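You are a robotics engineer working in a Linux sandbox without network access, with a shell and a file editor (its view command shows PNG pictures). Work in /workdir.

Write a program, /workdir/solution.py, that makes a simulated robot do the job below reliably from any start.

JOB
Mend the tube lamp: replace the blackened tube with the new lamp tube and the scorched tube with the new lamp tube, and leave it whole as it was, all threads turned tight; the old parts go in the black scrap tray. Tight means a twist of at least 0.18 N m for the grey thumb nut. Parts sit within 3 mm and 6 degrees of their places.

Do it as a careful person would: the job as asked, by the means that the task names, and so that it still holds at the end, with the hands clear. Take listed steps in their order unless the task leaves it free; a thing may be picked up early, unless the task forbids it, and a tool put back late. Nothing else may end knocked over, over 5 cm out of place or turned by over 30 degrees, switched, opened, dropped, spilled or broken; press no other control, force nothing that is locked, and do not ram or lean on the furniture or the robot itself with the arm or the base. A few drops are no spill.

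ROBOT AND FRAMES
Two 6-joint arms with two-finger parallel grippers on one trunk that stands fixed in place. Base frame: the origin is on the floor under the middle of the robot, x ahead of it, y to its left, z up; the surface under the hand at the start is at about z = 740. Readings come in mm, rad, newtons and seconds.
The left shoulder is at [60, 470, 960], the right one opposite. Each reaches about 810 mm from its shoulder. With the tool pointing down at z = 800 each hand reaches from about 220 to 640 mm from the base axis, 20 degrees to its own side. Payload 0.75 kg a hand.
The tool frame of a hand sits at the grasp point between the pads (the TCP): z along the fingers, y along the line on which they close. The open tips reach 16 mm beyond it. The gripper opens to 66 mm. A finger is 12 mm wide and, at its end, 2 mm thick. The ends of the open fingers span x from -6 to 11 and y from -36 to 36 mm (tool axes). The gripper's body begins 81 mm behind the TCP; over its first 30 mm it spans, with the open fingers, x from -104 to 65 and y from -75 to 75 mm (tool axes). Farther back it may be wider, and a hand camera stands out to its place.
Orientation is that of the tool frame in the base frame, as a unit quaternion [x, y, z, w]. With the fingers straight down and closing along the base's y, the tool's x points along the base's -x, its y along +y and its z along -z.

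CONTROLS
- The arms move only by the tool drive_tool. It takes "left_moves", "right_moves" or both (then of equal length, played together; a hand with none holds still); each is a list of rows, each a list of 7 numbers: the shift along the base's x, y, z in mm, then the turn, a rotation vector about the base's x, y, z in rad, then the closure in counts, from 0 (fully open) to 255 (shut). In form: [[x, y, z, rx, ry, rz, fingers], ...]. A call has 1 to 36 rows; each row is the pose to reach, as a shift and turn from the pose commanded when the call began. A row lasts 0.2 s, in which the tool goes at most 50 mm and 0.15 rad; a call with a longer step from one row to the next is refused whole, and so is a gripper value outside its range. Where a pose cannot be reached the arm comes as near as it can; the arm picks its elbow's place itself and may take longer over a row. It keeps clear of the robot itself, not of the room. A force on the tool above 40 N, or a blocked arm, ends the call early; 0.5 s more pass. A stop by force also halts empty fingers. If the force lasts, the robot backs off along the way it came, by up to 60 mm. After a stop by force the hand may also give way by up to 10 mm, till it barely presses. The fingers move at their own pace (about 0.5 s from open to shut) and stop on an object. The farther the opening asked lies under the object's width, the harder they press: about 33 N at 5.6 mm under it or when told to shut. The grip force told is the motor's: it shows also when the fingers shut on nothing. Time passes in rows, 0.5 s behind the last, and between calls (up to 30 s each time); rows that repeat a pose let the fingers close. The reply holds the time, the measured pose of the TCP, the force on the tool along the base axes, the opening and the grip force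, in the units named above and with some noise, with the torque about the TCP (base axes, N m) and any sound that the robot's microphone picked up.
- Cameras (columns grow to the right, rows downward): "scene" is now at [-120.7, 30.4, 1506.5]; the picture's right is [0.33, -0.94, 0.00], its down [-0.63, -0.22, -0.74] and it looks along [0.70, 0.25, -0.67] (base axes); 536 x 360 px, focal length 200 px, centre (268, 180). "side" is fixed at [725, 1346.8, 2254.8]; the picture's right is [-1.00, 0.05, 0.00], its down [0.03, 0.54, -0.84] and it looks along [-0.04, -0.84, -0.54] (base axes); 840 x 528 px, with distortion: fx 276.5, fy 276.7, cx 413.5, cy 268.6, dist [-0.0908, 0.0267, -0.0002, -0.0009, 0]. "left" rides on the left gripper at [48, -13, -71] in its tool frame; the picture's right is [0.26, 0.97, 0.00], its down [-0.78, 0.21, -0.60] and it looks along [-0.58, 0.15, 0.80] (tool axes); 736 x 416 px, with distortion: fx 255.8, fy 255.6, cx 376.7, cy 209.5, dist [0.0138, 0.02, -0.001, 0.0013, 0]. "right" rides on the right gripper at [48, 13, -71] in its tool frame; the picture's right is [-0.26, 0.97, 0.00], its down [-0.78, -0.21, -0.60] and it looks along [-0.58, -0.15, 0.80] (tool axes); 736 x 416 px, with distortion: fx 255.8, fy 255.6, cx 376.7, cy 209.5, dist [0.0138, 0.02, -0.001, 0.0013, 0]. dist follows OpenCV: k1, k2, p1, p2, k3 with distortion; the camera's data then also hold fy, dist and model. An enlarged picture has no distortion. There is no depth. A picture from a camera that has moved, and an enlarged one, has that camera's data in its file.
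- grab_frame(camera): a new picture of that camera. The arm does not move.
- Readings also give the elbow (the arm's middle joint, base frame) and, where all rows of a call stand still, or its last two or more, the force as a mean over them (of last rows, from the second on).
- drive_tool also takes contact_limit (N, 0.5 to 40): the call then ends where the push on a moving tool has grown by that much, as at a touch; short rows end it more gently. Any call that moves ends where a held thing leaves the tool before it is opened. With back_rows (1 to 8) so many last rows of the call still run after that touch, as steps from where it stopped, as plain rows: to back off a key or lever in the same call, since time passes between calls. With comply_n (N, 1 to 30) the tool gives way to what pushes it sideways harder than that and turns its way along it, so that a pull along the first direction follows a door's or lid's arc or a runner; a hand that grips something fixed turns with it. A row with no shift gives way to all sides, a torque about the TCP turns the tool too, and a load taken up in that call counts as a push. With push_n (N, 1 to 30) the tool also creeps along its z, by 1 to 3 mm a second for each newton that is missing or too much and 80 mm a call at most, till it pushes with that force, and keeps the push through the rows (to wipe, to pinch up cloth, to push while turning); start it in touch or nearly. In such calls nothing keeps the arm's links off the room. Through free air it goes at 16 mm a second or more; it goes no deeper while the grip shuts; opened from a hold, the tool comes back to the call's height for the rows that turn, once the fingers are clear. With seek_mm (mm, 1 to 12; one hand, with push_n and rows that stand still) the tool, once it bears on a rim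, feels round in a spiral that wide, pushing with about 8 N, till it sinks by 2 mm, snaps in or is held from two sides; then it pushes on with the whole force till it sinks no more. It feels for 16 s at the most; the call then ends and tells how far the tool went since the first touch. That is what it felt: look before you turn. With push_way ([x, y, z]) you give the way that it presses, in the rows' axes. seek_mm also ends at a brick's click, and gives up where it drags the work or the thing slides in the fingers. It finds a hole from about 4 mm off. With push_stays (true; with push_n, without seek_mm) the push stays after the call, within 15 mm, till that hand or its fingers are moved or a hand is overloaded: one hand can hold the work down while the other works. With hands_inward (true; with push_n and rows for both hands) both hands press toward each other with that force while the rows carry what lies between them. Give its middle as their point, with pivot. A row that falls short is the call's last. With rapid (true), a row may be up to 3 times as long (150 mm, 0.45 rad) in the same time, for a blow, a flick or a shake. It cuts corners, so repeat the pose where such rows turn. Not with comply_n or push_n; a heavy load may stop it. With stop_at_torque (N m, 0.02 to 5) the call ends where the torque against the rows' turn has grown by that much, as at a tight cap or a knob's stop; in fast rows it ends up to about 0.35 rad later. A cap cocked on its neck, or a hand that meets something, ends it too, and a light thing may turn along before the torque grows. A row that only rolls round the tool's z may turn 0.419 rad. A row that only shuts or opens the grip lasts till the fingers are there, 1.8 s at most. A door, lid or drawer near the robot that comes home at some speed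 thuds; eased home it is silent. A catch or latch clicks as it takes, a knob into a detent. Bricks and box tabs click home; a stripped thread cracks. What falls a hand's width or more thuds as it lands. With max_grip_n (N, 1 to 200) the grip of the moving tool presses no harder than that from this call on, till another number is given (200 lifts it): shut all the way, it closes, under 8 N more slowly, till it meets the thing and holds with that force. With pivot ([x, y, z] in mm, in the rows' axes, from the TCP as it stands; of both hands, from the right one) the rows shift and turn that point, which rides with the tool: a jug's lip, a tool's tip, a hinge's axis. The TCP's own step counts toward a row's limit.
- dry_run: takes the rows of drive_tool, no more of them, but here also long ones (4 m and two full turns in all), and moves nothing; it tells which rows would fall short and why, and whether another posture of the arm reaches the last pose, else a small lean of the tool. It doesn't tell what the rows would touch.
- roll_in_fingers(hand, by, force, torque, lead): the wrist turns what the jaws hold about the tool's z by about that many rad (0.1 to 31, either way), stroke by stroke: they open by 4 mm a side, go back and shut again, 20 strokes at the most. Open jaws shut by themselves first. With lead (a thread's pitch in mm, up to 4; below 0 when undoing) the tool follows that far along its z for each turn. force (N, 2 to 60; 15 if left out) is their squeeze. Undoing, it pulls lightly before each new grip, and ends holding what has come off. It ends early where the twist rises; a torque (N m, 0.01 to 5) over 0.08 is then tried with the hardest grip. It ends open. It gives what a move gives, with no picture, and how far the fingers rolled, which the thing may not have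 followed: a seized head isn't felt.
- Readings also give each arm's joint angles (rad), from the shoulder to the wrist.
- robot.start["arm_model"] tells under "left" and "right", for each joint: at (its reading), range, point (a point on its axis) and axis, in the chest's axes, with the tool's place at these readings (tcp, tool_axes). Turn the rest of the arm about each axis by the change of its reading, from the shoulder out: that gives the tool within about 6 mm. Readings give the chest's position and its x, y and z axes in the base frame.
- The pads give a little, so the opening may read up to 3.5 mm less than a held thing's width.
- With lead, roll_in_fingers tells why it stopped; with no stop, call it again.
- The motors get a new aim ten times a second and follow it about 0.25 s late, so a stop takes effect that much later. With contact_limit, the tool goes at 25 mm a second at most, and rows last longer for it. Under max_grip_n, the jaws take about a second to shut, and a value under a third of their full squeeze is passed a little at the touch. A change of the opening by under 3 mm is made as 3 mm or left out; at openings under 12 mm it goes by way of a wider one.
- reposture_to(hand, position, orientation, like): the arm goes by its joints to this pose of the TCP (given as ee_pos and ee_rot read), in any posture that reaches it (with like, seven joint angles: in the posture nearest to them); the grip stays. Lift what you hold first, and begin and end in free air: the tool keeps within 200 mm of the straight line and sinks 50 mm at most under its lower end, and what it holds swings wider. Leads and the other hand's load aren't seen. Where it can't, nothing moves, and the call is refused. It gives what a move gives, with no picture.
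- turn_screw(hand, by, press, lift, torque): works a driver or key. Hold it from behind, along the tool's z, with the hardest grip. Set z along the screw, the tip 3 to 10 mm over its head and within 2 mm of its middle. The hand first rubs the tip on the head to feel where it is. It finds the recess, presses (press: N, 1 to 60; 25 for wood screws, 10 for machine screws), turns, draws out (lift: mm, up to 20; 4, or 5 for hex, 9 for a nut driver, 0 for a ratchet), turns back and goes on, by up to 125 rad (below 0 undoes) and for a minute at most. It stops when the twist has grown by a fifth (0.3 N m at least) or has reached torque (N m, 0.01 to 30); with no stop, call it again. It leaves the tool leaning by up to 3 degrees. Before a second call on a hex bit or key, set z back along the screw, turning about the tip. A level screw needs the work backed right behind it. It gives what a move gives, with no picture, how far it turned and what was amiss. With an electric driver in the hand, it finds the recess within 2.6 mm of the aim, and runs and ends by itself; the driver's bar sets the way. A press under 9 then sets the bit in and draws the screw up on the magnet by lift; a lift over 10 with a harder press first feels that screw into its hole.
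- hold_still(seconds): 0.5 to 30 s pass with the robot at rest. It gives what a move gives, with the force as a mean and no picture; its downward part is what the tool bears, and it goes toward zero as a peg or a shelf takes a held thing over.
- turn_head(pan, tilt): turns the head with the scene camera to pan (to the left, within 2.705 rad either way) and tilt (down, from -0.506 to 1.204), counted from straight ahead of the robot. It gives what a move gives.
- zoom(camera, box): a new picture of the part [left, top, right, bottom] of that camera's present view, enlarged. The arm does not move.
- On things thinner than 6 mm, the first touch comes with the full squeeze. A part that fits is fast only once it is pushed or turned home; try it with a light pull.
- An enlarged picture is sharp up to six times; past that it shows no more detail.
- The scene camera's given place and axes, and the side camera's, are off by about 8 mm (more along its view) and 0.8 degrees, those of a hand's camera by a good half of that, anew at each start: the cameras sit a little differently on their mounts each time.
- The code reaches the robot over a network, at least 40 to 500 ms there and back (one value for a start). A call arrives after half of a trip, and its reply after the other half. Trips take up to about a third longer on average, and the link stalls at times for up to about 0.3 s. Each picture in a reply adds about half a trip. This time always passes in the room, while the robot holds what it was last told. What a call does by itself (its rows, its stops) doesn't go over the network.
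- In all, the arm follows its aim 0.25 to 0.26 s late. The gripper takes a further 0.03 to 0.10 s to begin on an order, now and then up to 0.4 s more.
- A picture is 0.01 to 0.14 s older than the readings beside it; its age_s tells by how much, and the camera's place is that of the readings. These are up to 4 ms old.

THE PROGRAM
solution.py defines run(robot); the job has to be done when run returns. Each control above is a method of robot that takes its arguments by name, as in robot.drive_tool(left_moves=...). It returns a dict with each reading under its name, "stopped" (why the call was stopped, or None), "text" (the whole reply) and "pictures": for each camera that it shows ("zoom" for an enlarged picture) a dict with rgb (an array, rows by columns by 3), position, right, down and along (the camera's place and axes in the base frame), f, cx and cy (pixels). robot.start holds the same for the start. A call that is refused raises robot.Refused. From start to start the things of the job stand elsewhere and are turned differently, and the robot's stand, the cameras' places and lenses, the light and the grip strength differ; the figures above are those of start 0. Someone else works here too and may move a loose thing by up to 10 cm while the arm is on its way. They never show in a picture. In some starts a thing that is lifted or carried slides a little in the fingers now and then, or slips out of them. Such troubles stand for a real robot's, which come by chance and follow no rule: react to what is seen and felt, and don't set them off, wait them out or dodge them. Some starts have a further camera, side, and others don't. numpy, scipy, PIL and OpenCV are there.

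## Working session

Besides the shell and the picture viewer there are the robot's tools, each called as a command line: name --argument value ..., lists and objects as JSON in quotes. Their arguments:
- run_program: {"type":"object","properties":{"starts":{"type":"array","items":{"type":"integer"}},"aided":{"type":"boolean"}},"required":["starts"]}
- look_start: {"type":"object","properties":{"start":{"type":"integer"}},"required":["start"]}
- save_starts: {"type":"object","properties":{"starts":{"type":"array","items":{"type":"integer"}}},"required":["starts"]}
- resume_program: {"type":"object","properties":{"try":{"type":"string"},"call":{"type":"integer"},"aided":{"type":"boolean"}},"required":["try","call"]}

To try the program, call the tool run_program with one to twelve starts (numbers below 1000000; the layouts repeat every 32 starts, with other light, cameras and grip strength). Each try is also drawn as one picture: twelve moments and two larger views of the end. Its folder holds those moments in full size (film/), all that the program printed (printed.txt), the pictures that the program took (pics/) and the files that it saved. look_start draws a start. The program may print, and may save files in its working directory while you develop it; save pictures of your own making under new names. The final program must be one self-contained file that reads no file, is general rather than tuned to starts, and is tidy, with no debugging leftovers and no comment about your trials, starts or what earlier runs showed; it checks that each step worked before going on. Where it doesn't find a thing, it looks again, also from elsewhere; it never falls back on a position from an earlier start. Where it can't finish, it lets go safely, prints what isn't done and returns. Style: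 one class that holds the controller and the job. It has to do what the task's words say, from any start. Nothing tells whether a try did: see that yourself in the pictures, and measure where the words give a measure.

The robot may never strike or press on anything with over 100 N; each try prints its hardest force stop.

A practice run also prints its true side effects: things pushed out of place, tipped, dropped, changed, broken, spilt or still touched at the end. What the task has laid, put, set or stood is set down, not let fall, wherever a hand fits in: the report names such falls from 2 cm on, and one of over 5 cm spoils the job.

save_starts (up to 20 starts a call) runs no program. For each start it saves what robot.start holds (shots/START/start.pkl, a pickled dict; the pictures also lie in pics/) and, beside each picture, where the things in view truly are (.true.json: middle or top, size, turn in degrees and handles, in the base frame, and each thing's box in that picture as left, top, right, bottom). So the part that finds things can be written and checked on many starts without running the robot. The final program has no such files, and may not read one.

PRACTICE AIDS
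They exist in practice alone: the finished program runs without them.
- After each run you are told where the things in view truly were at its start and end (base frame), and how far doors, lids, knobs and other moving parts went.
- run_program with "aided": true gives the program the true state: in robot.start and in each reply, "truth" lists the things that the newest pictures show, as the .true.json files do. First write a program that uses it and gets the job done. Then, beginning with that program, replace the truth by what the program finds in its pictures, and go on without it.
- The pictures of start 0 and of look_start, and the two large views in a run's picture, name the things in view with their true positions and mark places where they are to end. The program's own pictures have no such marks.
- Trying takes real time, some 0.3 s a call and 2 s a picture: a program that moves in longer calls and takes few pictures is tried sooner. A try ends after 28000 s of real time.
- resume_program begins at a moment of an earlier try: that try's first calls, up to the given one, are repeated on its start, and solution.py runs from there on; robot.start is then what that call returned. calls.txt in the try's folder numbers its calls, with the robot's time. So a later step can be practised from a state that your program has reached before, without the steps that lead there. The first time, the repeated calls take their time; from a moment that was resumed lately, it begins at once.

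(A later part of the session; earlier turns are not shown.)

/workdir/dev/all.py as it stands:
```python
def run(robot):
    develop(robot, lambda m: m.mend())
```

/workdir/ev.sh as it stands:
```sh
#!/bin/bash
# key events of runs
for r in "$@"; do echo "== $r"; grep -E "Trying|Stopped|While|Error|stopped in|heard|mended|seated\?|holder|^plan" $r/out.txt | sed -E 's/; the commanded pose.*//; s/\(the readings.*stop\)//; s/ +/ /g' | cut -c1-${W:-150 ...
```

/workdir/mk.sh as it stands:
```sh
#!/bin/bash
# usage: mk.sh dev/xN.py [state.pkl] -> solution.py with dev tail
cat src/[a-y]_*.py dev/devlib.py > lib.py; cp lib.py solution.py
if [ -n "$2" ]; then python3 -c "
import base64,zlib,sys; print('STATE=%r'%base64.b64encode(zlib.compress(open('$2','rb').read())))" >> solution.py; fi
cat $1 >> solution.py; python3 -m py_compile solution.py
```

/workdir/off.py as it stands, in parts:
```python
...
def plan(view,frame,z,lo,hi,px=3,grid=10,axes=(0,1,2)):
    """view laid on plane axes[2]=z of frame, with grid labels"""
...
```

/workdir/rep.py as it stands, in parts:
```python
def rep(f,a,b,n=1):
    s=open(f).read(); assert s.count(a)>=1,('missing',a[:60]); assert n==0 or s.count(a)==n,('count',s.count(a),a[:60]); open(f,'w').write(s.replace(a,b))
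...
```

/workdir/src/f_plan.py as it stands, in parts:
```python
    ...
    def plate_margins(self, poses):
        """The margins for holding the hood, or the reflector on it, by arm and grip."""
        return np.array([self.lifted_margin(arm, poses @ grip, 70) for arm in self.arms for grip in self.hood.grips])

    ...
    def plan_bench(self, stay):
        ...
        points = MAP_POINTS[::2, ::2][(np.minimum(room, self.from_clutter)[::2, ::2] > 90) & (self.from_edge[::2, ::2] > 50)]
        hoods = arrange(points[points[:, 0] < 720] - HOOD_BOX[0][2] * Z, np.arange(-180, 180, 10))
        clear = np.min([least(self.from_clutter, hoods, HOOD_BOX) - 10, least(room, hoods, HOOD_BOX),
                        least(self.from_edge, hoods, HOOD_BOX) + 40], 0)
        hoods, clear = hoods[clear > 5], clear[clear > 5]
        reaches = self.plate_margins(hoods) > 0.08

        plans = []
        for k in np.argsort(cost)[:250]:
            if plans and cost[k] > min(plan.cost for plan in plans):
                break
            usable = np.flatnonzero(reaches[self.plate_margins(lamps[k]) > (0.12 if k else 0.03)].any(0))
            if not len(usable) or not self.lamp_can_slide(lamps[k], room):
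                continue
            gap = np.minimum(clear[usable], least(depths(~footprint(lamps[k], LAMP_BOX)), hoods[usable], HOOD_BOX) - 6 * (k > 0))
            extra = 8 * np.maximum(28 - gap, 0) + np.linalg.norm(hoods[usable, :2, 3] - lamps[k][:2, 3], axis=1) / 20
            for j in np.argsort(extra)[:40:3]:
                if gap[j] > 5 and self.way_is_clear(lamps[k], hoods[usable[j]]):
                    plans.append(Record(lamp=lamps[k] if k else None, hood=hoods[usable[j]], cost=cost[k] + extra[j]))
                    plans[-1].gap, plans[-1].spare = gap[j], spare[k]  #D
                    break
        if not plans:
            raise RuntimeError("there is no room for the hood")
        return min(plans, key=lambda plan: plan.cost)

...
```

View /workdir/v/a.png

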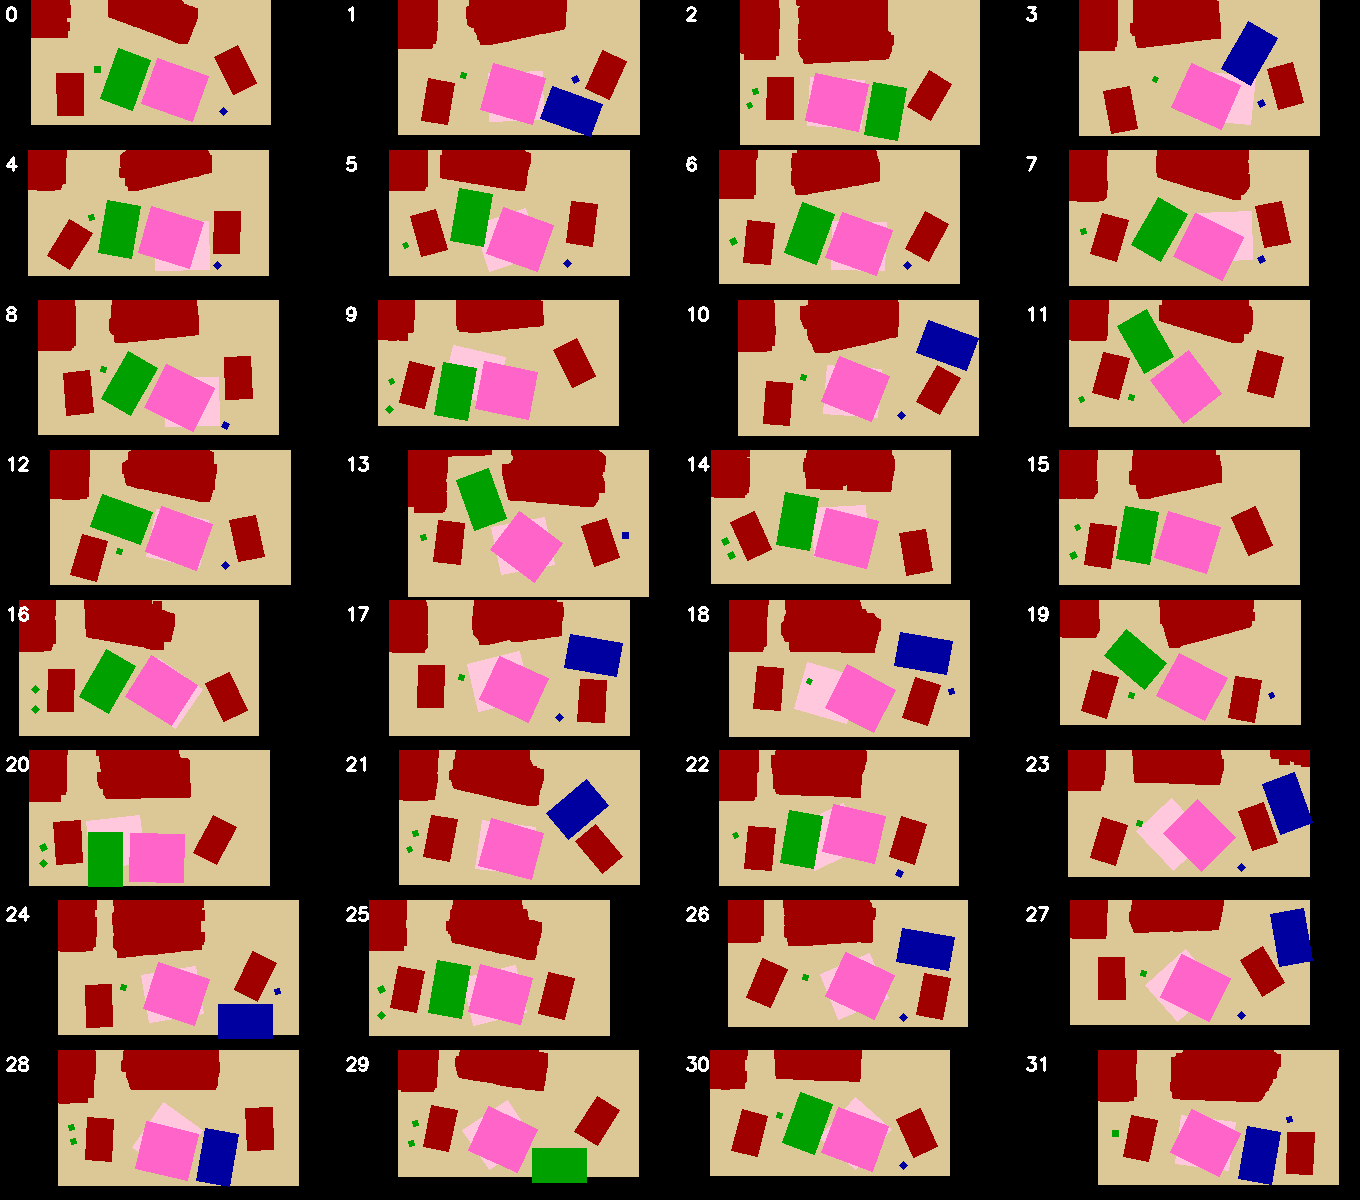

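```bash
cd /workdir && cat rep.py && python3 - <<'E'
from rep import *
rep('src/f_plan.py','''        for k in np.argsort(cost)[:250]:
            if plans and cost[k] > min(plan.cost for plan in plans):
                break
            usable = np.flatnonzero(reaches[self.plate_margins(lamps[k]) > (0.12 if k else 0.03)].any(0))
''','''        for k, margin in [(k, margin) for k in np.argsort(cost)[:250] for margin in ((0.12,) if k else (0.12, 0.03))]:
            if plans and cost[k] > min(plan.cost for plan in plans):
                break
            usable = np.flatnonzero(reaches[self.plate_margins(lamps[k]) > margin].any(0))
''')
E
./mk.sh dev/all.py && ./py t25.py 18 2>&1 | tail -5
```

```text
def rep(f,a,b,n=1):
    s=open(f).read(); assert s.count(a)>=1,('missing',a[:60]); assert n==0 or s.count(a)==n,('count',s.count(a),a[:60]); open(f,'w').write(s.replace(a,b))
def meth(f,name,new):
    """replace def name (method or function) by new text"""
    import re
    s=open(f).read(); m=re.search(r'^( *)def '+name+r'\(',s,re.M); assert m,name
    ind=len(m.group(1)); e=re.search(r'\n+(?= {0,%d}\S)|\Z'%ind,s[m.end():]); 
    open(f,'w').write(s[:m.start()]+new.strip('\n')+s[m.end()+e.start():]+('' if e.group(0) else '\n'))
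plan [ -30.  -140.     0.     0.     0.    -0.2] [ 620. -270.] 30.984498977661133 19.545655885134572
plan [-10. -10.   0.   0.   0.   0.] [ 630. -270.] 40.9844970703125 20.0
plan [ 0.   0.   0.   0.   0.  -0.2] [ 630. -270.] 40.9844970703125 15.0
plan [0. 0. 0. 0. 0. 0.] [ 630. -270.] 40.9844970703125 20.0
```

```bash
cd /workdir && sed -e 's/^            usable = np.flatnonzero(reaches\[self.plate_margins(lamps\[k\]) > margin\].any(0))/&; print(k, cost[k], len(usable), self.lamp_can_slide(lamps[k], room)) if stay > 1000 else 0/' -i lib.py && ./py t25.py 18 2>&1 | tail -12
```

```text
0 -10000.0 21835 True
0 -10000.0 21835 True
11863 0.0 21835 True
11862 10.0 21835 True
11914 10.0 21835 True
11864 10.0 21835 True
11913 14.142135623730951 21732 True
11915 14.142135623730951 21835 True
11965 20.0 21835 True
11861 20.0 21732 True
11865 20.0 21738 True
plan [0. 0. 0. 0. 0. 0.] [ 630. -270.] 40.9844970703125 20.0
```

```bash
cd /workdir && python3 - <<'E'
from rep import *
rep('src/f_plan.py','''        for k, margin in [(k, margin) for k in np.argsort(cost)[:250] for margin in ((0.12,) if k else (0.12, 0.03))]:
''','''        for k in np.argsort(cost)[:250]:
''')
rep('src/f_plan.py','''self.plate_margins(lamps[k]) > margin]''','''self.plate_margins(lamps[k]) > (0.12 if k else 0.03)]''')
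rep('src/f_plan.py','''            for j in np.argsort(extra)[:40:3]:
''','''            for j in np.argsort(extra)[np.unique(np.geomspace(1, len(extra), 30).astype(int)) - 1]:
''')
E
./mk.sh dev/all.py && ./py t25.py 18 2>&1 | tail -5; ./py t20.py 13 17 23 29 21 | cut -c1-70
```

```text
plan [ -50. -100.    0.    0.    0.    0.] [ 610. -340.] 32.95349884033203 13.758681947394848
plan None [ 610. -340.] 28.9689998626709 12.108102715200403
13 1 385,26,-79 > 358,33,-117 lev 257 gap 28 sp 19 |0[-1.114](40,40,15
17 1 458,146,-77 > 421,93,-115 lev 193 gap 30 sp 13 |0[36.133](0,40,0)
21 0 376,123,-97 > 376,123,-97 lev 304 gap 32 sp 14 |0[36.119](20,40,0
23 1 452,207,-137 > 445,74,-135 lev 10 gap 25 sp 19 |0[-1.129](20,40,1
29 1 445,138,-56 > 418,145,-114 lev 149 gap 10 sp 10 |0[36.133](0,40,0
```

run_program --starts '[66,70,82,84,87,92,93,97,99,120]' --aided true

```text
start 66: the program ran to its end; ended at 1673 s after 973 calls; force stops 0; side effects: none; picture: runs/037_start66/film.png
truly, at the start (base frame, mm): tube lamp middle [378.0, 172.0, 799.0], turned -93.0 degrees; lamp hood middle [345.0, 174.0, 851.0], turned -93.0 degrees; lamp tube middle [398.0, 477.0, 762.0], turned -90.0 degrees; lamp tube middle [398.0, 419.0, 762.0], turned -90.0 degrees; grey thumb nut middle [351.0, 296.0, 855.0], turned -93.0 degrees; grey thumb nut middle [338.0, 52.0, 855.0], turned -93.0 degrees; black scrap tray top [423.0, -295.0, 744.0], turned -120.0 degrees; blue tube tray middle [401.0, 448.0, 752.0], turned -90.0 degrees; tube lamp leaflet middle [680.0, 130.0, 873.0], turned -86.0 degrees; black scrap tray middle [423.0, -295.0, 755.0], turned -120.0 degrees
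truly, at the end (base frame, mm): tube lamp middle [383.0, 178.0, 799.0], turned -103.0 degrees; lamp reflector middle [378.0, -81.0, 784.0], turned -10.0 degrees; lamp hood middle [380.0, -79.0, 763.0], turned -10.0 degrees; lamp tube middle [246.0, 550.0, 749.0], turned 0.0 degrees; lamp tube middle [378.0, 205.0, 806.0], turned -103.0 degrees; lamp tube middle [398.0, 419.0, 762.0], turned -90.0 degrees; lamp tube middle [355.0, 108.0, 806.0], turned -103.0 degrees; grey thumb nut middle [411.0, 574.0, 747.0], turned -88.0 degrees; grey thumb nut middle [335.0, 600.0, 747.0], turned -47.0 degrees; blackened tube middle [435.0, -275.0, 753.0], turned -120.0 degrees; scorched tube middle [367.0, 156.0, 806.0], turned -103.0 degrees; black scrap tray top [423.0, -295.0, 744.0], turned -120.0 degrees; blue tube tray middle [401.0, 448.0, 752.0], turned -90.0 degrees; black scrap tray middle [423.0, -295.0, 755.0], turned -120.0 degrees

start 70: the program ran to its end; ended at 1894 s after 871 calls; force stops 0; side effects: none; picture: runs/037_start70/film.png
truly, at the start (base frame, mm): tube lamp middle [410.0, 55.0, 799.0], turned -92.0 degrees; lamp hood middle [378.0, 56.0, 851.0], turned -92.0 degrees; lamp tube middle [425.0, 581.0, 762.0], turned -95.0 degrees; lamp tube middle [419.0, 523.0, 762.0], turned -95.0 degrees; grey thumb nut middle [381.0, 178.0, 855.0], turned -92.0 degrees; grey thumb nut middle [374.0, -66.0, 855.0], turned -92.0 degrees; black scrap tray top [454.0, -285.0, 744.0], turned -119.0 degrees; black scrap tray middle [454.0, -285.0, 755.0], turned -119.0 degrees
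truly, at the end (base frame, mm): tube lamp middle [405.0, 48.0, 799.0], turned -95.0 degrees; lamp hood middle [372.0, 51.0, 851.0], turned -95.0 degrees; lamp tube middle [400.0, 124.0, 806.0], turned -95.0 degrees; lamp tube middle [391.0, 24.0, 806.0], turned -95.0 degrees; grey thumb nut middle [382.0, 172.0, 855.0], turned 66.0 degrees; grey thumb nut middle [361.0, -71.0, 855.0], turned 60.0 degrees; blackened tube middle [467.0, -267.0, 753.0], turned 60.0 degrees; scorched tube middle [444.0, -308.0, 753.0], turned -119.0 degrees; black scrap tray top [454.0, -285.0, 744.0], turned -119.0 degrees; blue tube tray middle [425.0, 551.0, 752.0], turned -95.0 degrees; black scrap tray middle [454.0, -285.0, 755.0], turned -119.0 degrees
truly, parts that move: pink mailer left inner wall turns from 90 (shut) to 0 (open) degrees: 0 at the start, 0 to 0 on the way, 0 at the end

start 82: the program ran to its end; ended at 1445 s after 705 calls; force stops 2, the hardest at 40 N; side effects: lamp tube2 is still touched; picture: runs/037_start82/film.png
truly, at the start (base frame, mm): tube lamp middle [439.0, 211.0, 799.0], turned -106.0 degrees; lamp hood middle [407.0, 220.0, 851.0], turned -106.0 degrees; lamp tube middle [458.0, 531.0, 762.0], turned -94.0 degrees; lamp tube middle [454.0, 473.0, 762.0], turned -94.0 degrees; grey thumb nut middle [441.0, 338.0, 855.0], turned -106.0 degrees; grey thumb nut middle [374.0, 103.0, 855.0], turned -106.0 degrees; black scrap tray top [393.0, -259.0, 744.0], turned -107.0 degrees; black scrap tray middle [393.0, -259.0, 755.0], turned -107.0 degrees; blue tube tray middle [459.0, 502.0, 752.0], turned -94.0 degrees
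truly, at the end (base frame, mm): tube lamp middle [469.0, 48.0, 799.0], turned -124.0 degrees; lamp reflector middle [448.0, 306.0, 784.0], turned 170.0 degrees; lamp hood middle [449.0, 308.0, 763.0], turned 170.0 degrees; lamp tube middle [501.0, 116.0, 806.0], turned -124.0 degrees; lamp tube middle [473.0, 75.0, 806.0], turned -124.0 degrees; lamp tube middle [295.0, 129.0, 750.0], turned -21.0 degrees; lamp tube middle [417.0, -8.0, 806.0], turned -124.0 degrees; grey thumb nut middle [441.0, 630.0, 747.0], turned -79.0 degrees; grey thumb nut middle [550.0, -360.0, 747.0], turned -152.0 degrees; blackened tube middle [415.0, -239.0, 753.0], turned -107.0 degrees; scorched tube middle [401.0, -285.0, 753.0], turned -107.0 degrees; black scrap tray top [393.0, -259.0, 744.0], turned -107.0 degrees; blue tube tray middle [459.0, 502.0, 752.0], turned -94.0 degrees; tube lamp leaflet middle [736.0, 184.0, 873.0], turned -90.0 degrees; black scrap tray middle [393.0, -259.0, 755.0], turned -107.0 degrees
truly, parts that move: pink mailer left inner wall turns from 90 (shut) to 0 (open) degrees: 0 at the start, 0 to 0 on the way, 0 at the end

start 84: the program ran to its end; ended at 1787 s after 931 calls; force stops 0; side effects: none; picture: runs/037_start84/film.png
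truly, at the start (base frame, mm): tube lamp middle [439.0, 368.0, 799.0], turned -83.0 degrees; lamp hood middle [407.0, 364.0, 851.0], turned -83.0 degrees; lamp tube middle [438.0, 634.0, 762.0], turned -87.0 degrees; lamp tube middle [441.0, 576.0, 762.0], turned -87.0 degrees; grey thumb nut middle [393.0, 485.0, 855.0], turned -83.0 degrees; grey thumb nut middle [421.0, 243.0, 855.0], turned -83.0 degrees; black scrap tray top [448.0, -126.0, 744.0], turned -119.0 degrees; black scrap tray middle [448.0, -126.0, 755.0], turned -119.0 degrees; blue tube tray middle [443.0, 605.0, 752.0], turned -87.0 degrees
truly, at the end (base frame, mm): tube lamp middle [437.0, 368.0, 799.0], turned -86.0 degrees; lamp hood middle [404.0, 365.0, 852.0], turned -86.0 degrees; grey thumb nut middle [395.0, 488.0, 855.0], turned -93.0 degrees; grey thumb nut middle [412.0, 244.0, 857.0], turned 35.0 degrees; blackened tube middle [465.0, -108.0, 753.0], turned 61.0 degrees; scorched tube middle [443.0, -148.0, 753.0], turned 61.0 degrees; black scrap tray top [448.0, -126.0, 744.0], turned -119.0 degrees; blue tube tray middle [443.0, 605.0, 752.0], turned -87.0 degrees

start 87: the program ran to its end; ended at 1108 s after 546 calls; force stops 0; side effects: none; picture: runs/037_start87/film.png
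truly, at the start (base frame, mm): tube lamp middle [474.0, 180.0, 799.0], turned -137.0 degrees; lamp hood middle [451.0, 204.0, 851.0], turned -137.0 degrees; lamp tube middle [447.0, 528.0, 762.0], turned -107.0 degrees; lamp tube middle [430.0, 473.0, 762.0], turned -107.0 degrees; grey thumb nut middle [362.0, 121.0, 855.0], turned -137.0 degrees; black scrap tray top [508.0, -243.0, 744.0], turned -71.0 degrees; blue tube tray middle [442.0, 499.0, 752.0], turned -107.0 degrees; black scrap tray middle [508.0, -243.0, 755.0], turned -71.0 degrees
truly, at the end (base frame, mm): tube lamp middle [469.0, 52.0, 799.0], turned -131.0 degrees; lamp reflector middle [678.0, -408.0, 778.0], turned -169.0 degrees; lamp hood middle [669.0, -381.0, 763.0], turned -160.0 degrees; lamp tube middle [510.0, 116.0, 806.0], turned -131.0 degrees; lamp tube middle [477.0, 78.0, 806.0], turned -131.0 degrees; lamp tube middle [444.0, 41.0, 806.0], turned -131.0 degrees; lamp tube middle [411.0, 3.0, 806.0], turned -131.0 degrees; grey thumb nut middle [331.0, -169.0, 747.0], turned -176.0 degrees; blackened tube middle [501.0, -221.0, 753.0], turned 109.0 degrees; scorched tube middle [518.0, -265.0, 753.0], turned 109.0 degrees; black scrap tray top [508.0, -243.0, 744.0], turned -71.0 degrees; blue tube tray middle [442.0, 499.0, 752.0], turned -107.0 degrees

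start 92: the program ran to its end; ended at 1685 s after 857 calls; force stops 0; side effects: none; picture: runs/037_start92/film.png
truly, at the start (base frame, mm): tube lamp middle [457.0, 104.0, 799.0], turned -36.0 degrees; lamp hood middle [438.0, 78.0, 851.0], turned -36.0 degrees; lamp tube middle [458.0, 473.0, 762.0], turned -93.0 degrees; lamp tube middle [454.0, 415.0, 762.0], turned -93.0 degrees; grey thumb nut middle [339.0, 149.0, 855.0], turned -36.0 degrees; grey thumb nut middle [537.0, 6.0, 855.0], turned -36.0 degrees; black scrap tray top [500.0, -356.0, 744.0], turned -89.0 degrees; black scrap tray middle [500.0, -356.0, 755.0], turned -89.0 degrees
truly, at the end (base frame, mm): tube lamp middle [461.0, 102.0, 799.0], turned -40.0 degrees; lamp hood middle [439.0, 77.0, 851.0], turned -41.0 degrees; lamp tube middle [397.0, 142.0, 806.0], turned -40.0 degrees; lamp tube middle [473.0, 77.0, 806.0], turned -40.0 degrees; grey thumb nut middle [347.0, 156.0, 855.0], turned 107.0 degrees; grey thumb nut middle [533.0, -3.0, 855.0], turned 109.0 degrees; blackened tube middle [477.0, -333.0, 753.0], turned 92.0 degrees; scorched tube middle [478.0, -381.0, 753.0], turned 92.0 degrees; black scrap tray top [500.0, -356.0, 744.0], turned -89.0 degrees; blue tube tray middle [460.0, 444.0, 752.0], turned -93.0 degrees; black scrap tray middle [500.0, -356.0, 755.0], turned -89.0 degrees
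truly, parts that move: pink mailer left inner wall turns from 90 (shut) to 0 (open) degrees: 0 at the start, 0 to 0 on the way, 0 at the end

start 93: the program ran to its end; ended at 776 s after 360 calls; force stops 2, the hardest at 40 N; side effects: none; picture: runs/037_start93/film.png
truly, at the start (base frame, mm): tube lamp middle [474.0, 156.0, 799.0], turned -56.0 degrees; lamp hood middle [447.0, 137.0, 851.0], turned -56.0 degrees; lamp tube middle [511.0, 474.0, 762.0], turned -102.0 degrees; lamp tube middle [499.0, 418.0, 762.0], turned -102.0 degrees; grey thumb nut middle [379.0, 239.0, 855.0], turned -56.0 degrees; grey thumb nut middle [514.0, 36.0, 855.0], turned -56.0 degrees; black scrap tray top [539.0, -336.0, 744.0], turned -123.0 degrees; blue tube tray middle [509.0, 445.0, 752.0], turned -102.0 degrees
truly, at the end (base frame, mm): tube lamp middle [508.0, 140.0, 799.0], turned -130.0 degrees; lamp hood middle [484.0, 161.0, 851.0], turned -130.0 degrees; lamp tube middle [511.0, 474.0, 762.0], turned -102.0 degrees; lamp tube middle [499.0, 418.0, 762.0], turned -102.0 degrees; grey thumb nut middle [532.0, 558.0, 747.0], turned -122.0 degrees; black scrap tray top [539.0, -336.0, 744.0], turned -123.0 degrees; blue tube tray middle [509.0, 445.0, 752.0], turned -102.0 degrees
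truly, parts that move: pink mailer left inner wall turns from 90 (shut) to 0 (open) degrees: 0 at the start, 0 to 0 on the way, 0 at the end

start 97: the program ran to its end; ended at 1675 s after 899 calls; force stops 0; side effects: none; picture: runs/037_start97/film.png
truly, at the start (base frame, mm): tube lamp middle [412.0, 66.0, 799.0], turned -87.0 degrees; lamp hood middle [379.0, 65.0, 851.0], turned -87.0 degrees; lamp tube middle [381.0, 483.0, 762.0], turned -99.0 degrees; lamp tube middle [372.0, 426.0, 762.0], turned -99.0 degrees; grey thumb nut middle [374.0, 187.0, 855.0], turned -87.0 degrees; grey thumb nut middle [385.0, -57.0, 855.0], turned -87.0 degrees; black scrap tray top [518.0, -381.0, 744.0], turned -114.0 degrees; black scrap tray middle [518.0, -381.0, 755.0], turned -114.0 degrees; blue tube tray middle [380.0, 454.0, 752.0], turned -99.0 degrees
truly, at the end (base frame, mm): tube lamp middle [407.0, 65.0, 799.0], turned -89.0 degrees; lamp hood middle [374.0, 65.0, 851.0], turned -89.0 degrees; lamp tube middle [394.0, 140.0, 806.0], turned -89.0 degrees; lamp tube middle [396.0, 40.0, 806.0], turned -89.0 degrees; grey thumb nut middle [371.0, 187.0, 855.0], turned 61.0 degrees; grey thumb nut middle [377.0, -57.0, 855.0], turned 37.0 degrees; blackened tube middle [539.0, -364.0, 753.0], turned 66.0 degrees; scorched tube middle [508.0, -406.0, 753.0], turned 66.0 degrees; black scrap tray top [518.0, -381.0, 744.0], turned -114.0 degrees; blue tube tray middle [380.0, 454.0, 752.0], turned -99.0 degrees; black scrap tray middle [518.0, -381.0, 755.0], turned -114.0 degrees
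truly, parts that move: pink mailer left inner wall turns from 90 (shut) to 0 (open) degrees: 0 at the start, 0 to 0 on the way, 0 at the end

start 99: the program ran to its end; ended at 1370 s after 728 calls; force stops 6, the hardest at 49 N; side effects: lamp nut0 is still touched; picture: runs/037_start99/film.png
truly, at the start (base frame, mm): tube lamp middle [409.0, -81.0, 799.0], turned -96.0 degrees; lamp hood middle [376.0, -77.0, 851.0], turned -96.0 degrees; lamp tube middle [342.0, 474.0, 762.0], turned -80.0 degrees; lamp tube middle [353.0, 417.0, 762.0], turned -80.0 degrees; grey thumb nut middle [388.0, 44.0, 855.0], turned -96.0 degrees; grey thumb nut middle [364.0, -199.0, 855.0], turned -96.0 degrees; black scrap tray top [473.0, -378.0, 744.0], turned -75.0 degrees; black scrap tray middle [473.0, -378.0, 755.0], turned -75.0 degrees
truly, at the end (base frame, mm): tube lamp middle [436.0, 191.0, 799.0], turned -124.0 degrees; lamp hood middle [408.0, 209.0, 851.0], turned -124.0 degrees; lamp tube middle [469.0, 260.0, 806.0], turned -124.0 degrees; lamp tube middle [413.0, 177.0, 806.0], turned -124.0 degrees; grey thumb nut middle [478.0, 311.0, 861.0], turned -113.0 degrees; grey thumb nut middle [383.0, -269.0, 747.0], turned -158.0 degrees; blackened tube middle [471.0, -352.0, 753.0], turned 106.0 degrees; scorched tube middle [484.0, -400.0, 753.0], turned 105.0 degrees; black scrap tray top [473.0, -378.0, 744.0], turned -75.0 degrees; blue tube tray middle [351.0, 446.0, 752.0], turned -80.0 degrees; tube lamp leaflet middle [776.0, 164.0, 873.0], turned -83.0 degrees; pink staff t-shirt middle [784.0, 546.0, 789.0], its own corners (two of the hem, then the upper outer ends) [[908.0, 551.0, 753.0], [773.0, 549.0, 745.0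], [885.0, 621.0, 745.0], [858.0, 484.0, 745.0]], the middle of its top edge [647.0, 576.0, 746.0], 12% lying open; shirt basket middle [775.0, 550.0, 775.0], turned -90.0 degrees; black scrap tray middle [473.0, -378.0, 755.0], turned -75.0 degrees
truly, parts that move: pink mailer left inner wall turns from 90 (shut) to 0 (open) degrees: 0 at the start, 0 to 0 on the way, 0 at the end

start 120: the program ran to its end; ended at 1169 s after 573 calls; force stops 0; side effects: none; picture: runs/037_start120/film.png
truly, at the start (base frame, mm): tube lamp middle [423.0, 81.0, 799.0], turned -81.0 degrees; lamp hood middle [391.0, 76.0, 851.0], turned -81.0 degrees; lamp tube middle [365.0, 480.0, 762.0], turned -89.0 degrees; lamp tube middle [365.0, 422.0, 762.0], turned -89.0 degrees; grey thumb nut middle [371.0, 196.0, 855.0], turned -81.0 degrees; grey thumb nut middle [410.0, -44.0, 855.0], turned -81.0 degrees; black scrap tray top [511.0, -334.0, 744.0], turned -117.0 degrees; black scrap tray middle [511.0, -334.0, 755.0], turned -117.0 degrees; blue tube tray middle [369.0, 451.0, 752.0], turned -89.0 degrees; tube lamp leaflet middle [719.0, 154.0, 873.0], turned -84.0 degrees
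truly, at the end (base frame, mm): tube lamp middle [418.0, 62.0, 799.0], turned -103.0 degrees; lamp reflector middle [323.0, -211.0, 784.0], turned -103.0 degrees; lamp hood middle [319.0, -210.0, 763.0], turned -100.0 degrees; lamp tube middle [424.0, 137.0, 806.0], turned -103.0 degrees; lamp tube middle [413.0, 89.0, 806.0], turned -103.0 degrees; lamp tube middle [365.0, 422.0, 762.0], turned -89.0 degrees; lamp tube middle [390.0, -9.0, 806.0], turned -103.0 degrees; grey thumb nut middle [417.0, -432.0, 747.0], turned -151.0 degrees; blackened tube middle [520.0, -357.0, 767.0], turned -118.0 degrees; scorched tube middle [446.0, -322.0, 769.0], turned -118.0 degrees; black scrap tray top [512.0, -333.0, 744.0], turned -117.0 degrees; blue tube tray middle [369.0, 451.0, 752.0], turned -89.0 degrees; black scrap tray middle [512.0, -333.0, 755.0], turned -117.0 degrees
truly, parts that move: pink mailer left inner wall turns from 90 (shut) to 0 (open) degrees: 0 at the start, 0 to 0 on the way, 0 at the end
```

```bash
cd /workdir && W=130 ./ev.sh runs/037_start* | grep -v -E "^holder|^plan|seated" | cut -c1-130
```

```text
== runs/037_start120
 <200> stopped in row 4 (right hand): the held thing left the tool
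Trying again: the hood slipped out of the fingers
 <279> heard: pop
Trying again: the scrap tray is not to be seen
 <380> heard: snap
 <411> heard: pop
Trying again: the scorched tube doesn't lie in the scrap tray
Trying again: the scorched tube has gone from its place
Trying again: the scorched tube has gone from its place
Trying again: the scorched tube doesn't lie in the scrap tray
Trying again: the scorched tube has gone from its place
Trying again: the scorched tube has gone from its place
 raise RuntimeError("a step failed six times")
RuntimeError: a step failed six times
Stopped because a step failed six times. Not done: change the tubes; close the lamp; put the lamp back in its place.
== runs/037_start66
 <256> heard: pop
Trying again: the scrap tray is not to be seen
Trying again: the new tube doesn't enter its socket
Trying again: the new tube doesn't enter its socket
Trying again: the new tube doesn't enter its socket
Trying again: the new tube doesn't enter its socket
Trying again: the new tube doesn't enter its socket
Trying again: the new tube doesn't enter its socket
 raise RuntimeError("a step failed six times")
RuntimeError: a step failed six times
Stopped because a step failed six times. Not done: change the tubes; close the lamp; put the lamp back in its place.
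== runs/037_start70
 <260> heard: pop
 <352> heard: snap
 <383> heard: pop
 <473> heard: snap
 <826> stopped in row 18 (right hand): the held thing left the tool
The lamp is mended.
== runs/037_start82
 <272> heard: pop
 <355> heard: snap
 <384> heard: pop
Trying again: the new tube doesn't latch
Trying again: the new tube doesn't enter its socket
 <648> stopped in row 4 (left hand): the force on the tool passed its limit at 40 N 
Trying again: the left arm was stopped
Trying again: the hands are in each other's way
Trying again: the hands are in each other's way
Trying again: the hands are in each other's way
 raise RuntimeError("a step failed six times")
RuntimeError: a step failed six times
Stopped because a step failed six times. Not done: change the tubes; close the lamp; put the lamp back in its place.
While letting go: the hands are in each other's way
 <702> stopped in row 3 (left hand): the force on the tool passed its limit at 40 N 
While letting go: the left arm was stopped
== runs/037_start84
 <255> heard: pop
 <333> heard: snap
 <363> heard: pop
 <445> heard: snap
Trying again: the nut doesn't take the thread
 <887> stopped in row 18 (left hand): the held thing left the tool
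The lamp is mended.
== runs/037_start87
 <256> heard: pop
 <342> heard: snap
 <374> heard: pop
 <455> heard: snap
 <481> stopped in row 7 (right hand): the held thing left the tool
Trying again: the reflector slipped out of the fingers
Trying again: the reflector has gone from its place
Trying again: the fingers missed the reflector
 raise RuntimeError(f"the {thing.name} is out of reach")
RuntimeError: the reflector is out of reach
Stopped because the reflector is out of reach. Not done: close the lamp; put the lamp back in its place.
== runs/037_start92
 <267> heard: pop
 <358> heard: snap
 <391> heard: pop
 <486> heard: snap
 <813> stopped in row 18 (left hand): the held thing left the tool
The lamp is mended.
== runs/037_start93
Trying again: the fingers don't get round the lamp
 <215> stopped in row 1 (left hand): the force on the tool passed its limit at 40 N 
Trying again: the left arm was stopped
 <273> heard: thud
Trying again: the fingers missed the nut
Trying again: the fingers missed the nut
 <321> stopped in row 2 (left hand): the force on the tool passed its limit at 40 N 
Trying again: the left arm was stopped
Trying again: the fingers missed the nut
 raise RuntimeError("a step failed six times")
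RuntimeError: a step failed six times
Stopped because a step failed six times. Not done: open the lamp; change the tubes; close the lamp; put the lamp back in its place
== runs/037_start97
 <249> heard: pop
 <337> heard: snap
 <368> heard: pop
Trying again: the scrap tray is not to be seen
 <464> heard: snap
 <857> stopped in row 18 (left hand): the held thing left the tool
The lamp is mended.
== runs/037_start99
 <255> heard: pop
 <338> heard: snap
 <367> heard: pop
 <448> heard: snap
 <474> stopped in row 6 (right hand): the held thing left the tool
Trying again: the reflector slipped out of the fingers
Trying again: the nut doesn't take the thread
 <674> stopped in row 10 (left hand): the force on the tool passed its limit at 40 N 
Trying again: the left arm was stopped
 <678> stopped in row 10 (left hand): the force on the tool passed its limit at 40 N 
Trying again: the left arm was stopped
 <682> stopped in row 9 (left hand): the held thing left the tool
Trying again: the nut slipped out of the fingers
 <713> stopped in row 9 (left hand): the force on the tool passed its limit at 40 N 
Trying again: the left arm was stopped
 <717> stopped in row 7 (left hand): the force on the tool passed its limit at 40 N 
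Trying again: the left arm was stopped
 raise RuntimeError("a step failed six times")
RuntimeError: a step failed six times
Stopped because a step failed six times. Not done: close the lamp; put the lamp back in its place.
 <721> stopped in row 7 (left hand): the force on the tool passed its limit at 40 N 
While letting go: the left arm was stopped
 <725> stopped in row 3 (left hand): the force on the tool passed its limit at 49 N 
While letting go: the left arm was stopped
```

```bash
cd /workdir
awk '/<279>/,/<380>/' runs/037_start120/out.txt | grep -v "gap" | head -48 | cut -c1-170; echo ....; awk '/<411>/,0' runs/037_start120/out.txt | grep -v " gap" | head -60 | cut -c1-170
```

```text
    <279> heard: pop
      loose 29.7 0.94 tight 28.4 0.86
  [280] l held blackened tube share 0.86 sup 44 sc 28 cov 0.32 sp 0.7 moved [-0.  -0.5  0.4] [-0.2 -0.3  0.2]
  [281] l fix lamp share 0.93 sup 86 sc 55 cov 0.14 sp 0.3 moved [ 0.2 -0.5 -0.1] [0.1 0.  0.2]
[281] l pulled [ -1.4 -19.5  -5. ] t=563 p=[-76.4  52.6  71.7] F=[ 5.7 -5.2 -3.3] Tz=0.09 w=30.8 f=32.2
   TRUTH pulled ([418.0, 62.0, 799.0], -103.0) [([-395.0, -146.0, -37.0], -89.0, 90), ([-24.0, -12.0, 7.0], -103.0, 90), ([-339.0, -133.0, -37.0], -89.0, 90), ([75.0, -11
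      loose 33.8 0.94 tight 28.4 0.84
  [292] l held blackened tube share 0.94 sup 54 sc 34 cov 0.38 sp 0.7 moved [-0.1 -0.4 -0.1] [ 2.9 -0.4  0.1]
  [294] r offered share 0.98 sup 107 sc 77 cov 0.82 sp 1.8 moved [-1.1 -3.1 -3.1] [ 3.   0.9 -0.6]
  [296] r offered share 0.96 sup 111 sc 77 cov 0.79 sp 1.0 moved [-0.   0.5  0.1] [-0.2  0.9  0. ]
[298] r at glass t=604 p=[-0.4  1.   0.4] F=[-5.8 -3.2 -2. ] Tz=-0.17 w=55.7 f=0.0
      loose 52.4 0.84 tight 50.8 0.84
  [303] r held blackened tube share 0.84 sup 82 sc 51 cov 0.56 sp 0.9 moved [0.3 1.9 1.3] [-0.6  0.2  0.1]
Trying again: the scrap tray is not to be seen
      loose 60.2 0.91 tight 38.7 0.76
  [318] r held blackened tube share 0.91 sup 88 sc 60 cov 0.62 sp 1.1 moved [0.  2.1 4.5] [2.4 0.9 0. ]
  [320] r find scrap tray share 0.98 sup 29 sc 21 cov 0.40 sp 3.1 moved [ 0.  -4.5 -3.3] [ 0.6 -0.2 -0.6]
  [322] r held blackened tube share 0.78 sup 77 sc 45 cov 0.55 sp 0.9 moved [-0.1 -0.2 -0.2] [0.3 0.3 0.2]
[324] r down 1 t=656 p=[-0.4  0.9 -2.8] F=[-3.1 -0.6  7.2] Tz=-0.11 w=26.0 f=15.2
  [329] r find scrap tray share 0.99 sup 70 sc 53 cov 0.88 sp 0.4 moved [-0.8 -0.6 -1.2] [-0.1 -0.4  0.1]
   in the tray [-24.7 -77.1  18.  -23.9  75.9  18. ]
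  [333] l fix new tube share 0.98 sup 79 sc 54 cov 0.57 sp 0.8 moved [-1.5 -3.5 -0.4] [-0.2  0.   0. ]
  [335] l fix new tube share 0.95 sup 68 sc 43 cov 0.47 sp 0.6 moved [-0.1 -1.   1.5] [-0.3 -0.1  0.3]
  [337] l fix new tube share 0.94 sup 76 sc 49 cov 0.54 sp 0.6 moved [-0.8 -0.5  0. ] [ 0.  -0.   0.1]
[339] l closed in t=695 p=[-2.5  0.2 -1.1] F=[ 4.  -0.3 -3.3] Tz=-0.08 w=43.9 f=0.1
[340] l grasped new tube t=696 p=[ -0.3 -10.9  13.7] F=[ 4.  -0.9  0.5] Tz=0.05 w=31.0 f=31.9
      loose 37.1 0.93 tight 35.7 0.97
  [342] l held new tube share 0.97 sup 58 sc 36 cov 0.41 sp 0.7 moved [-0.2  0.7  0.1] [-0.4 -0.  -0. ]
  [346] r fix lamp share 0.91 sup 398 sc 275 cov 0.64 sp 0.2 moved [1.5 2.4 0.4] [-0.1  0.2 -0.1]
holder 0 [ -2. 129.] (40, 40, 150) 29.0 0.12
  [348] r fix lamp share 0.85 sup 307 sc 187 cov 0.45 sp 0.1 moved [-1.9  0.   1.5] [ 0.5 -0.2 -0. ]
[355] r holding t=725 p=[-0.9  1.2 -0.4] F=[ -5.4 -10.4  25.1] Tz=-0.14 w=0.0 f=24.7
  [357] l fix lamp share 1.00 sup 100 sc 72 cov 0.15 sp 0.2 moved [ 0.5 -2.1 -2.4] [-0.4 -0.1 -0.1]
      loose 29.6 0.88 tight 27.7 0.84
  [359] l held new tube share 0.84 sup 43 sc 28 cov 0.32 sp 0.6 moved [ 0.   0.5 -0.4] [0.4 0.  0.3]
  [360] l fix lamp share 0.93 sup 159 sc 110 cov 0.23 sp 0.1 moved [-0.4 -0.1  0.2] [-0.2 -0.1  0. ]
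      loose 35.0 0.96 tight 32.8 0.92
  [364] l held new tube share 0.92 sup 48 sc 33 cov 0.35 sp 0.6 moved [-0.1  0.9 -0.4] [ 0.5 -0.2  0.1]
  [365] l fix lamp share 0.86 sup 105 sc 64 cov 0.15 sp 0.1 moved [ 0.3 -0.3  0.4] [0.2 0.  0.2]
  [371] l held new tube share 0.94 sup 49 sc 33 cov 0.36 sp 0.7 moved [-0.   0.   0.1] [ 0.3 -0.2  0.1]
  [372] l fix lamp share 0.85 sup 91 sc 58 cov 0.13 sp 0.3 moved [-0.   0.6 -0. ] [-0.1  0.   0.1]
[372] l entered [-0.9 -8.6 -0.8] t=745 p=[-75.7  63.6  79.6] F=[-6.4  5.9  0.1] Tz=-0.1 w=30.8 f=31.4
  [374] l held new tube share 0.94 sup 49 sc 33 cov 0.36 sp 0.7 moved [-0.   0.   0.1] [ 0.2 -0.1 -0.1]
  [375] l fix lamp share 0.86 sup 95 sc 59 cov 0.14 sp 0.2 moved [0.1 0.2 0.1] [-0.   0.1 -0.1]
      loose 33.1 0.94 tight 31.2 0.90
  [377] l held new tube share 0.90 sup 47 sc 31 cov 0.35 sp 0.6 moved [ 0.  -0.6  0.2] [ 0.2 -0.1  0. ]
  [378] l fix lamp share 0.88 sup 96 sc 59 cov 0.14 sp 0.2 moved [-0.  -0.3  0.1] [ 0. -0. -0.]
[378] l push 0 [-0.4 -0.7 -0.3] t=749 p=[-75.1  72.1  79.8] F=[-9.   0.1 -1.4] Tz=-0.16 w=30.8 f=31.3
....
    <411> heard: pop
  [412] l held scorched tube share 0.85 sup 44 sc 29 cov 0.32 sp 0.7 moved [-0.2 -0.4 -0.1] [-0.3 -0.1 -0.1]
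  [413] l fix lamp share 0.87 sup 110 sc 73 cov 0.17 sp 0.6 moved [-0.   0.2 -0.2] [-0.   0.   0.2]
[413] l pulled [ -1.9 -20.8  -6.5] t=808 p=[22.9 52.2 71.5] F=[ 6.  -8.4  0. ] Tz=0.07 w=30.8 f=31.8
   TRUTH pulled ([418.0, 62.0, 799.0], -103.0) [([-74.0, -11.0, 7.0], -103.0, 90), ([-25.0, -11.0, 7.0], -103.0, 90), ([-339.0, -133.0, -37.0], -89.0, 90), ([75.0, -11.0,
      loose 34.8 0.98 tight 31.7 0.86
  [423] l held scorched tube share 0.86 sup 50 sc 32 cov 0.35 sp 0.6 moved [-0.2  1.6 -0.4] [ 0.7 -0.1  0.7]
  [425] r offered share 0.99 sup 107 sc 77 cov 0.82 sp 1.7 moved [-1.6 -1.4 -0.6] [ 5.1  1.6 -0.3]
  [427] r offered share 0.95 sup 110 sc 77 cov 0.79 sp 1.0 moved [ 0.4  0.1 -0.2] [-0.4  0.7 -0.1]
[430] r at glass t=847 p=[ 0.1  1.6 -0.5] F=[ 0.5  0.7 -3.7] Tz=-0.16 w=55.9 f=0.0
  [435] r held scorched tube share 0.90 sup 88 sc 54 cov 0.62 sp 0.9 moved [0.8 0.5 0.4] [-0.8  0.   0.4]
  [439] r find scrap tray share 0.84 sup 32 sc 21 cov 0.41 sp 2.7 moved [  1.1 -67.2   4.2] [ 0.1  0.4 -0.2]
      loose 46.8 0.83 tight 25.8 0.60
  [442] r held scorched tube share 0.83 sup 76 sc 47 cov 0.53 sp 1.2 moved [-0.1 -0.8  7.5] [3.  0.6 0.2]
[444] r down 1 t=884 p=[ -1.1  -1.8 -12.2] F=[-3.5 -3.  23.7] Tz=0.03 w=26.0 f=15.7
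  [450] r find scrap tray share 0.85 sup 48 sc 34 cov 0.61 sp 0.9 moved [-0.6 75.5 -3.8] [-0.3  0.6 -0. ]
   in the tray [  23.     4.9   30.1   21.9 -148.    28.2]
Trying again: the scorched tube doesn't lie in the scrap tray
  [460] r find scorched tube share 0.65 sup 61 sc 31 cov 0.54 sp 0.8 moved [-53.8  14.3 -52. ] [   0.5 -179.1    0.6]
  [462] r find scorched tube share 0.70 sup 63 sc 33 cov 0.71 sp 3.5 moved [ -60.2 -103.3  -51.5] [177.4   1.8  -0.6]
  [464] r find scorched tube share 0.69 sup 78 sc 39 cov 0.58 sp 0.9 moved [ 44.  -16.3 -58.7] [  -1.2 -179.2    0.6]
  [466] r find scorched tube share 0.74 sup 53 sc 31 cov 0.72 sp 2.1 moved [-43.1 -22.7   9.2] [  -0.5 -178.7   -1.3]
  [470] r fix scorched tube share 0.62 sup 43 sc 15 cov 0.29 sp 0.4 moved [ 4.2 -8.3 -4.3] [ 1.9 -0.3 -0.2]
  [472] r fix scorched tube share 0.48 sup 35 sc 8 cov 0.24 sp 0.3 moved [ 0.4 -5.6 -1. ] [-0.2 -0.   0.2]
Trying again: the scorched tube has gone from its place
  [482] r find scorched tube share 0.85 sup 66 sc 38 cov 0.74 sp 0.9 moved [-49.4  26.5   6.7] [-0.2 -0.1  1.1]
  [486] r fix scorched tube share 0.67 sup 58 sc 25 cov 0.42 sp 0.6 moved [ 1.8 13.1  1.5] [ 0.3  0.2 -1.2]
  [488] r fix scorched tube share 0.52 sup 40 sc 9 cov 0.28 sp 0.4 moved [0.1 2.  2. ] [-0.1  0.1  0.5]
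Trying again: the scorched tube has gone from its place
  [498] r find scorched tube share 0.83 sup 46 sc 27 cov 0.83 sp 3.0 moved [  48.6 -174.6   -5.3] [   0.4   -0.4 -179.5]
  [502] r fix scorched tube share 0.89 sup 66 sc 44 cov 0.47 sp 0.5 moved [-0.  -2.1  1.2] [-0.1 -0.  -0.1]
  [504] r fix scorched tube share 0.87 sup 67 sc 41 cov 0.45 sp 0.3 moved [-0.4  0.4 -0.3] [-0.   0.2  0.1]
  [506] r fix scorched tube share 0.75 sup 58 sc 31 cov 0.40 sp 0.3 moved [ 0.1  0.3 -0.3] [-0.  -0.2 -0.4]
[507] r closed in t=1018 p=[-0.1  0.5 -0.3] F=[-9.1 -2.4  1.9] Tz=-0.06 w=44.1 f=0.1
[508] r grasped scorched tube t=1019 p=[-0.6 -8.6  9.3] F=[-4.1 -1.9  1.4] Tz=-0.02 w=31.0 f=31.9
  [510] r held scorched tube share 0.84 sup 46 sc 25 cov 0.31 sp 0.3 moved [-0.4  0.6 -0.6] [0.  0.1 0.4]
  [511] r held scorched tube share 0.85 sup 45 sc 27 cov 0.31 sp 0.3 moved [-0.   0.1 -0.1] [0.1 0.1 0.1]
  [513] r find scrap tray share 1.00 sup 40 sc 30 cov 0.62 sp 3.2 moved [ 0.  -4.8 -0.5] [-0.3 -0.7 -0.2]
  [516] r held scorched tube share 0.84 sup 47 sc 29 cov 0.32 sp 0.4 moved [ 0.1  0.  -0.1] [ 0.1  0.1 -0. ]
[518] r down 1 t=1042 p=[ 13.9  -7.  -25.9] F=[-7.5 -5.2 36.4] Tz=-0.02 w=31.0 f=32.4
  [523] r find scrap tray share 0.95 sup 58 sc 34 cov 0.95 sp 1.0 moved [-1.3  6.9 -5.4] [-4.1  1.9  0.8]
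   in the tray [ 19.4  82.6  58.6  16.  -69.3  39.9]
Trying again: the scorched tube doesn't lie in the scrap tray
  [533] r find scorched tube share 0.85 sup 53 sc 31 cov 0.82 sp 1.9 moved [  1.   -8.3 -25.4] [ 2.9  2.4 -1. ]
  [537] r fix scorched tube share 0.60 sup 41 sc 14 cov 0.28 sp 0.5 moved [ 0.6 -7.5 -5.8] [-0.   0.1 -2.2]
  [539] r fix scorched tube share 0.52 sup 43 sc 12 cov 0.29 sp 0.4 moved [-0.8  2.   5.3] [ 0.  -0.   1.2]
Trying again: the scorched tube has gone from its place
  [549] r find scorched tube share 0.72 sup 83 sc 39 cov 0.68 sp 3.2 moved [192.5 314.1  70.1] [ 1.   0.9 19.4]
  [551] r find scorched tube share 0.82 sup 45 sc 28 cov 0.74 sp 2.6 moved [265.7 204.1   1.5] [  -0.3    0.  -160.6]
  [555] l fix scorched tube share 0.44 sup 36 sc 3 cov 0.28 sp 1.3 moved [0.  4.2 3.5] [0.2 0.1 2.1]
  [557] l find scorched tube share 0.92 sup 85 sc 55 cov 0.77 sp 0.9 moved [-135.5 -151.9   68.4] [  0.8   0.4 178.7]
  [560] l fix scorched tube share 0.55 sup 44 sc 13 cov 0.32 sp 1.4 moved [13.3 -3.7  0.3] [-0.3  0.4 -0.3]
  [562] l fix scorched tube share 0.55 sup 36 sc 13 cov 0.24 sp 0.6 moved [ 4.5 -8.7  1.2] [-0.2 -0.1 -1.2]
Trying again: the scorched tube has gone from its place
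Traceback (most recent call last):
  File "solution.py", line 1922, in mend
    step()
    ~~~~^^
  File "solution.py", line 1890, in change_tubes
    self.attempt(self.discard_tube, old, socket, lane)
```

```bash
cd /workdir && cat sh.py | head -20; ls runs/037_start120/pics | wc -l; r=runs/037_start120; ls $r/pics | sed -n '95,125p' | tr '\n' ' '; ./py sh.py 2 $r/d0320* $r/d0439* $r/d0450* $r/d0460*
```

```text
import sys, cv2, numpy as np, glob
# usage: sh.py cols files... -> v/a.png
cols=int(sys.argv[1]); fs=[f for a in sys.argv[2:] for f in sorted(glob.glob(a))]
ims=[cv2.imread(f) for f in fs]; h,w=ims[0].shape[:2]
ims=[cv2.resize(i,(w,h)) for i in ims]
for i,f in zip(ims,fs): cv2.putText(i,f.split('/')[-1][:30],(5,15),0,0.5,(255,0,255),1)
ims+= [0*ims[0]]*(-len(ims)%cols)
cv2.imwrite('v/a.png',np.vstack([np.hstack(ims[i:i+cols]) for i in range(0,len(ims),cols)]))
322
148_left.json 148_left.png 152_left.json 152_left.png 163_right.json 163_right.png 165_right.json 165_right.png 167_right.json 167_right.png 169_right.json 169_right.png 174_right.json 174_right.png 180_right.json 180_right.png 184_right.json 184_right.png 190_right.json 190_right.png 193_right.json 193_right.png 196_right.json 196_right.png 200_right.json 200_right.png 202_right.json 202_right.png 207_right.json 207_right.png 211_right.json 
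```

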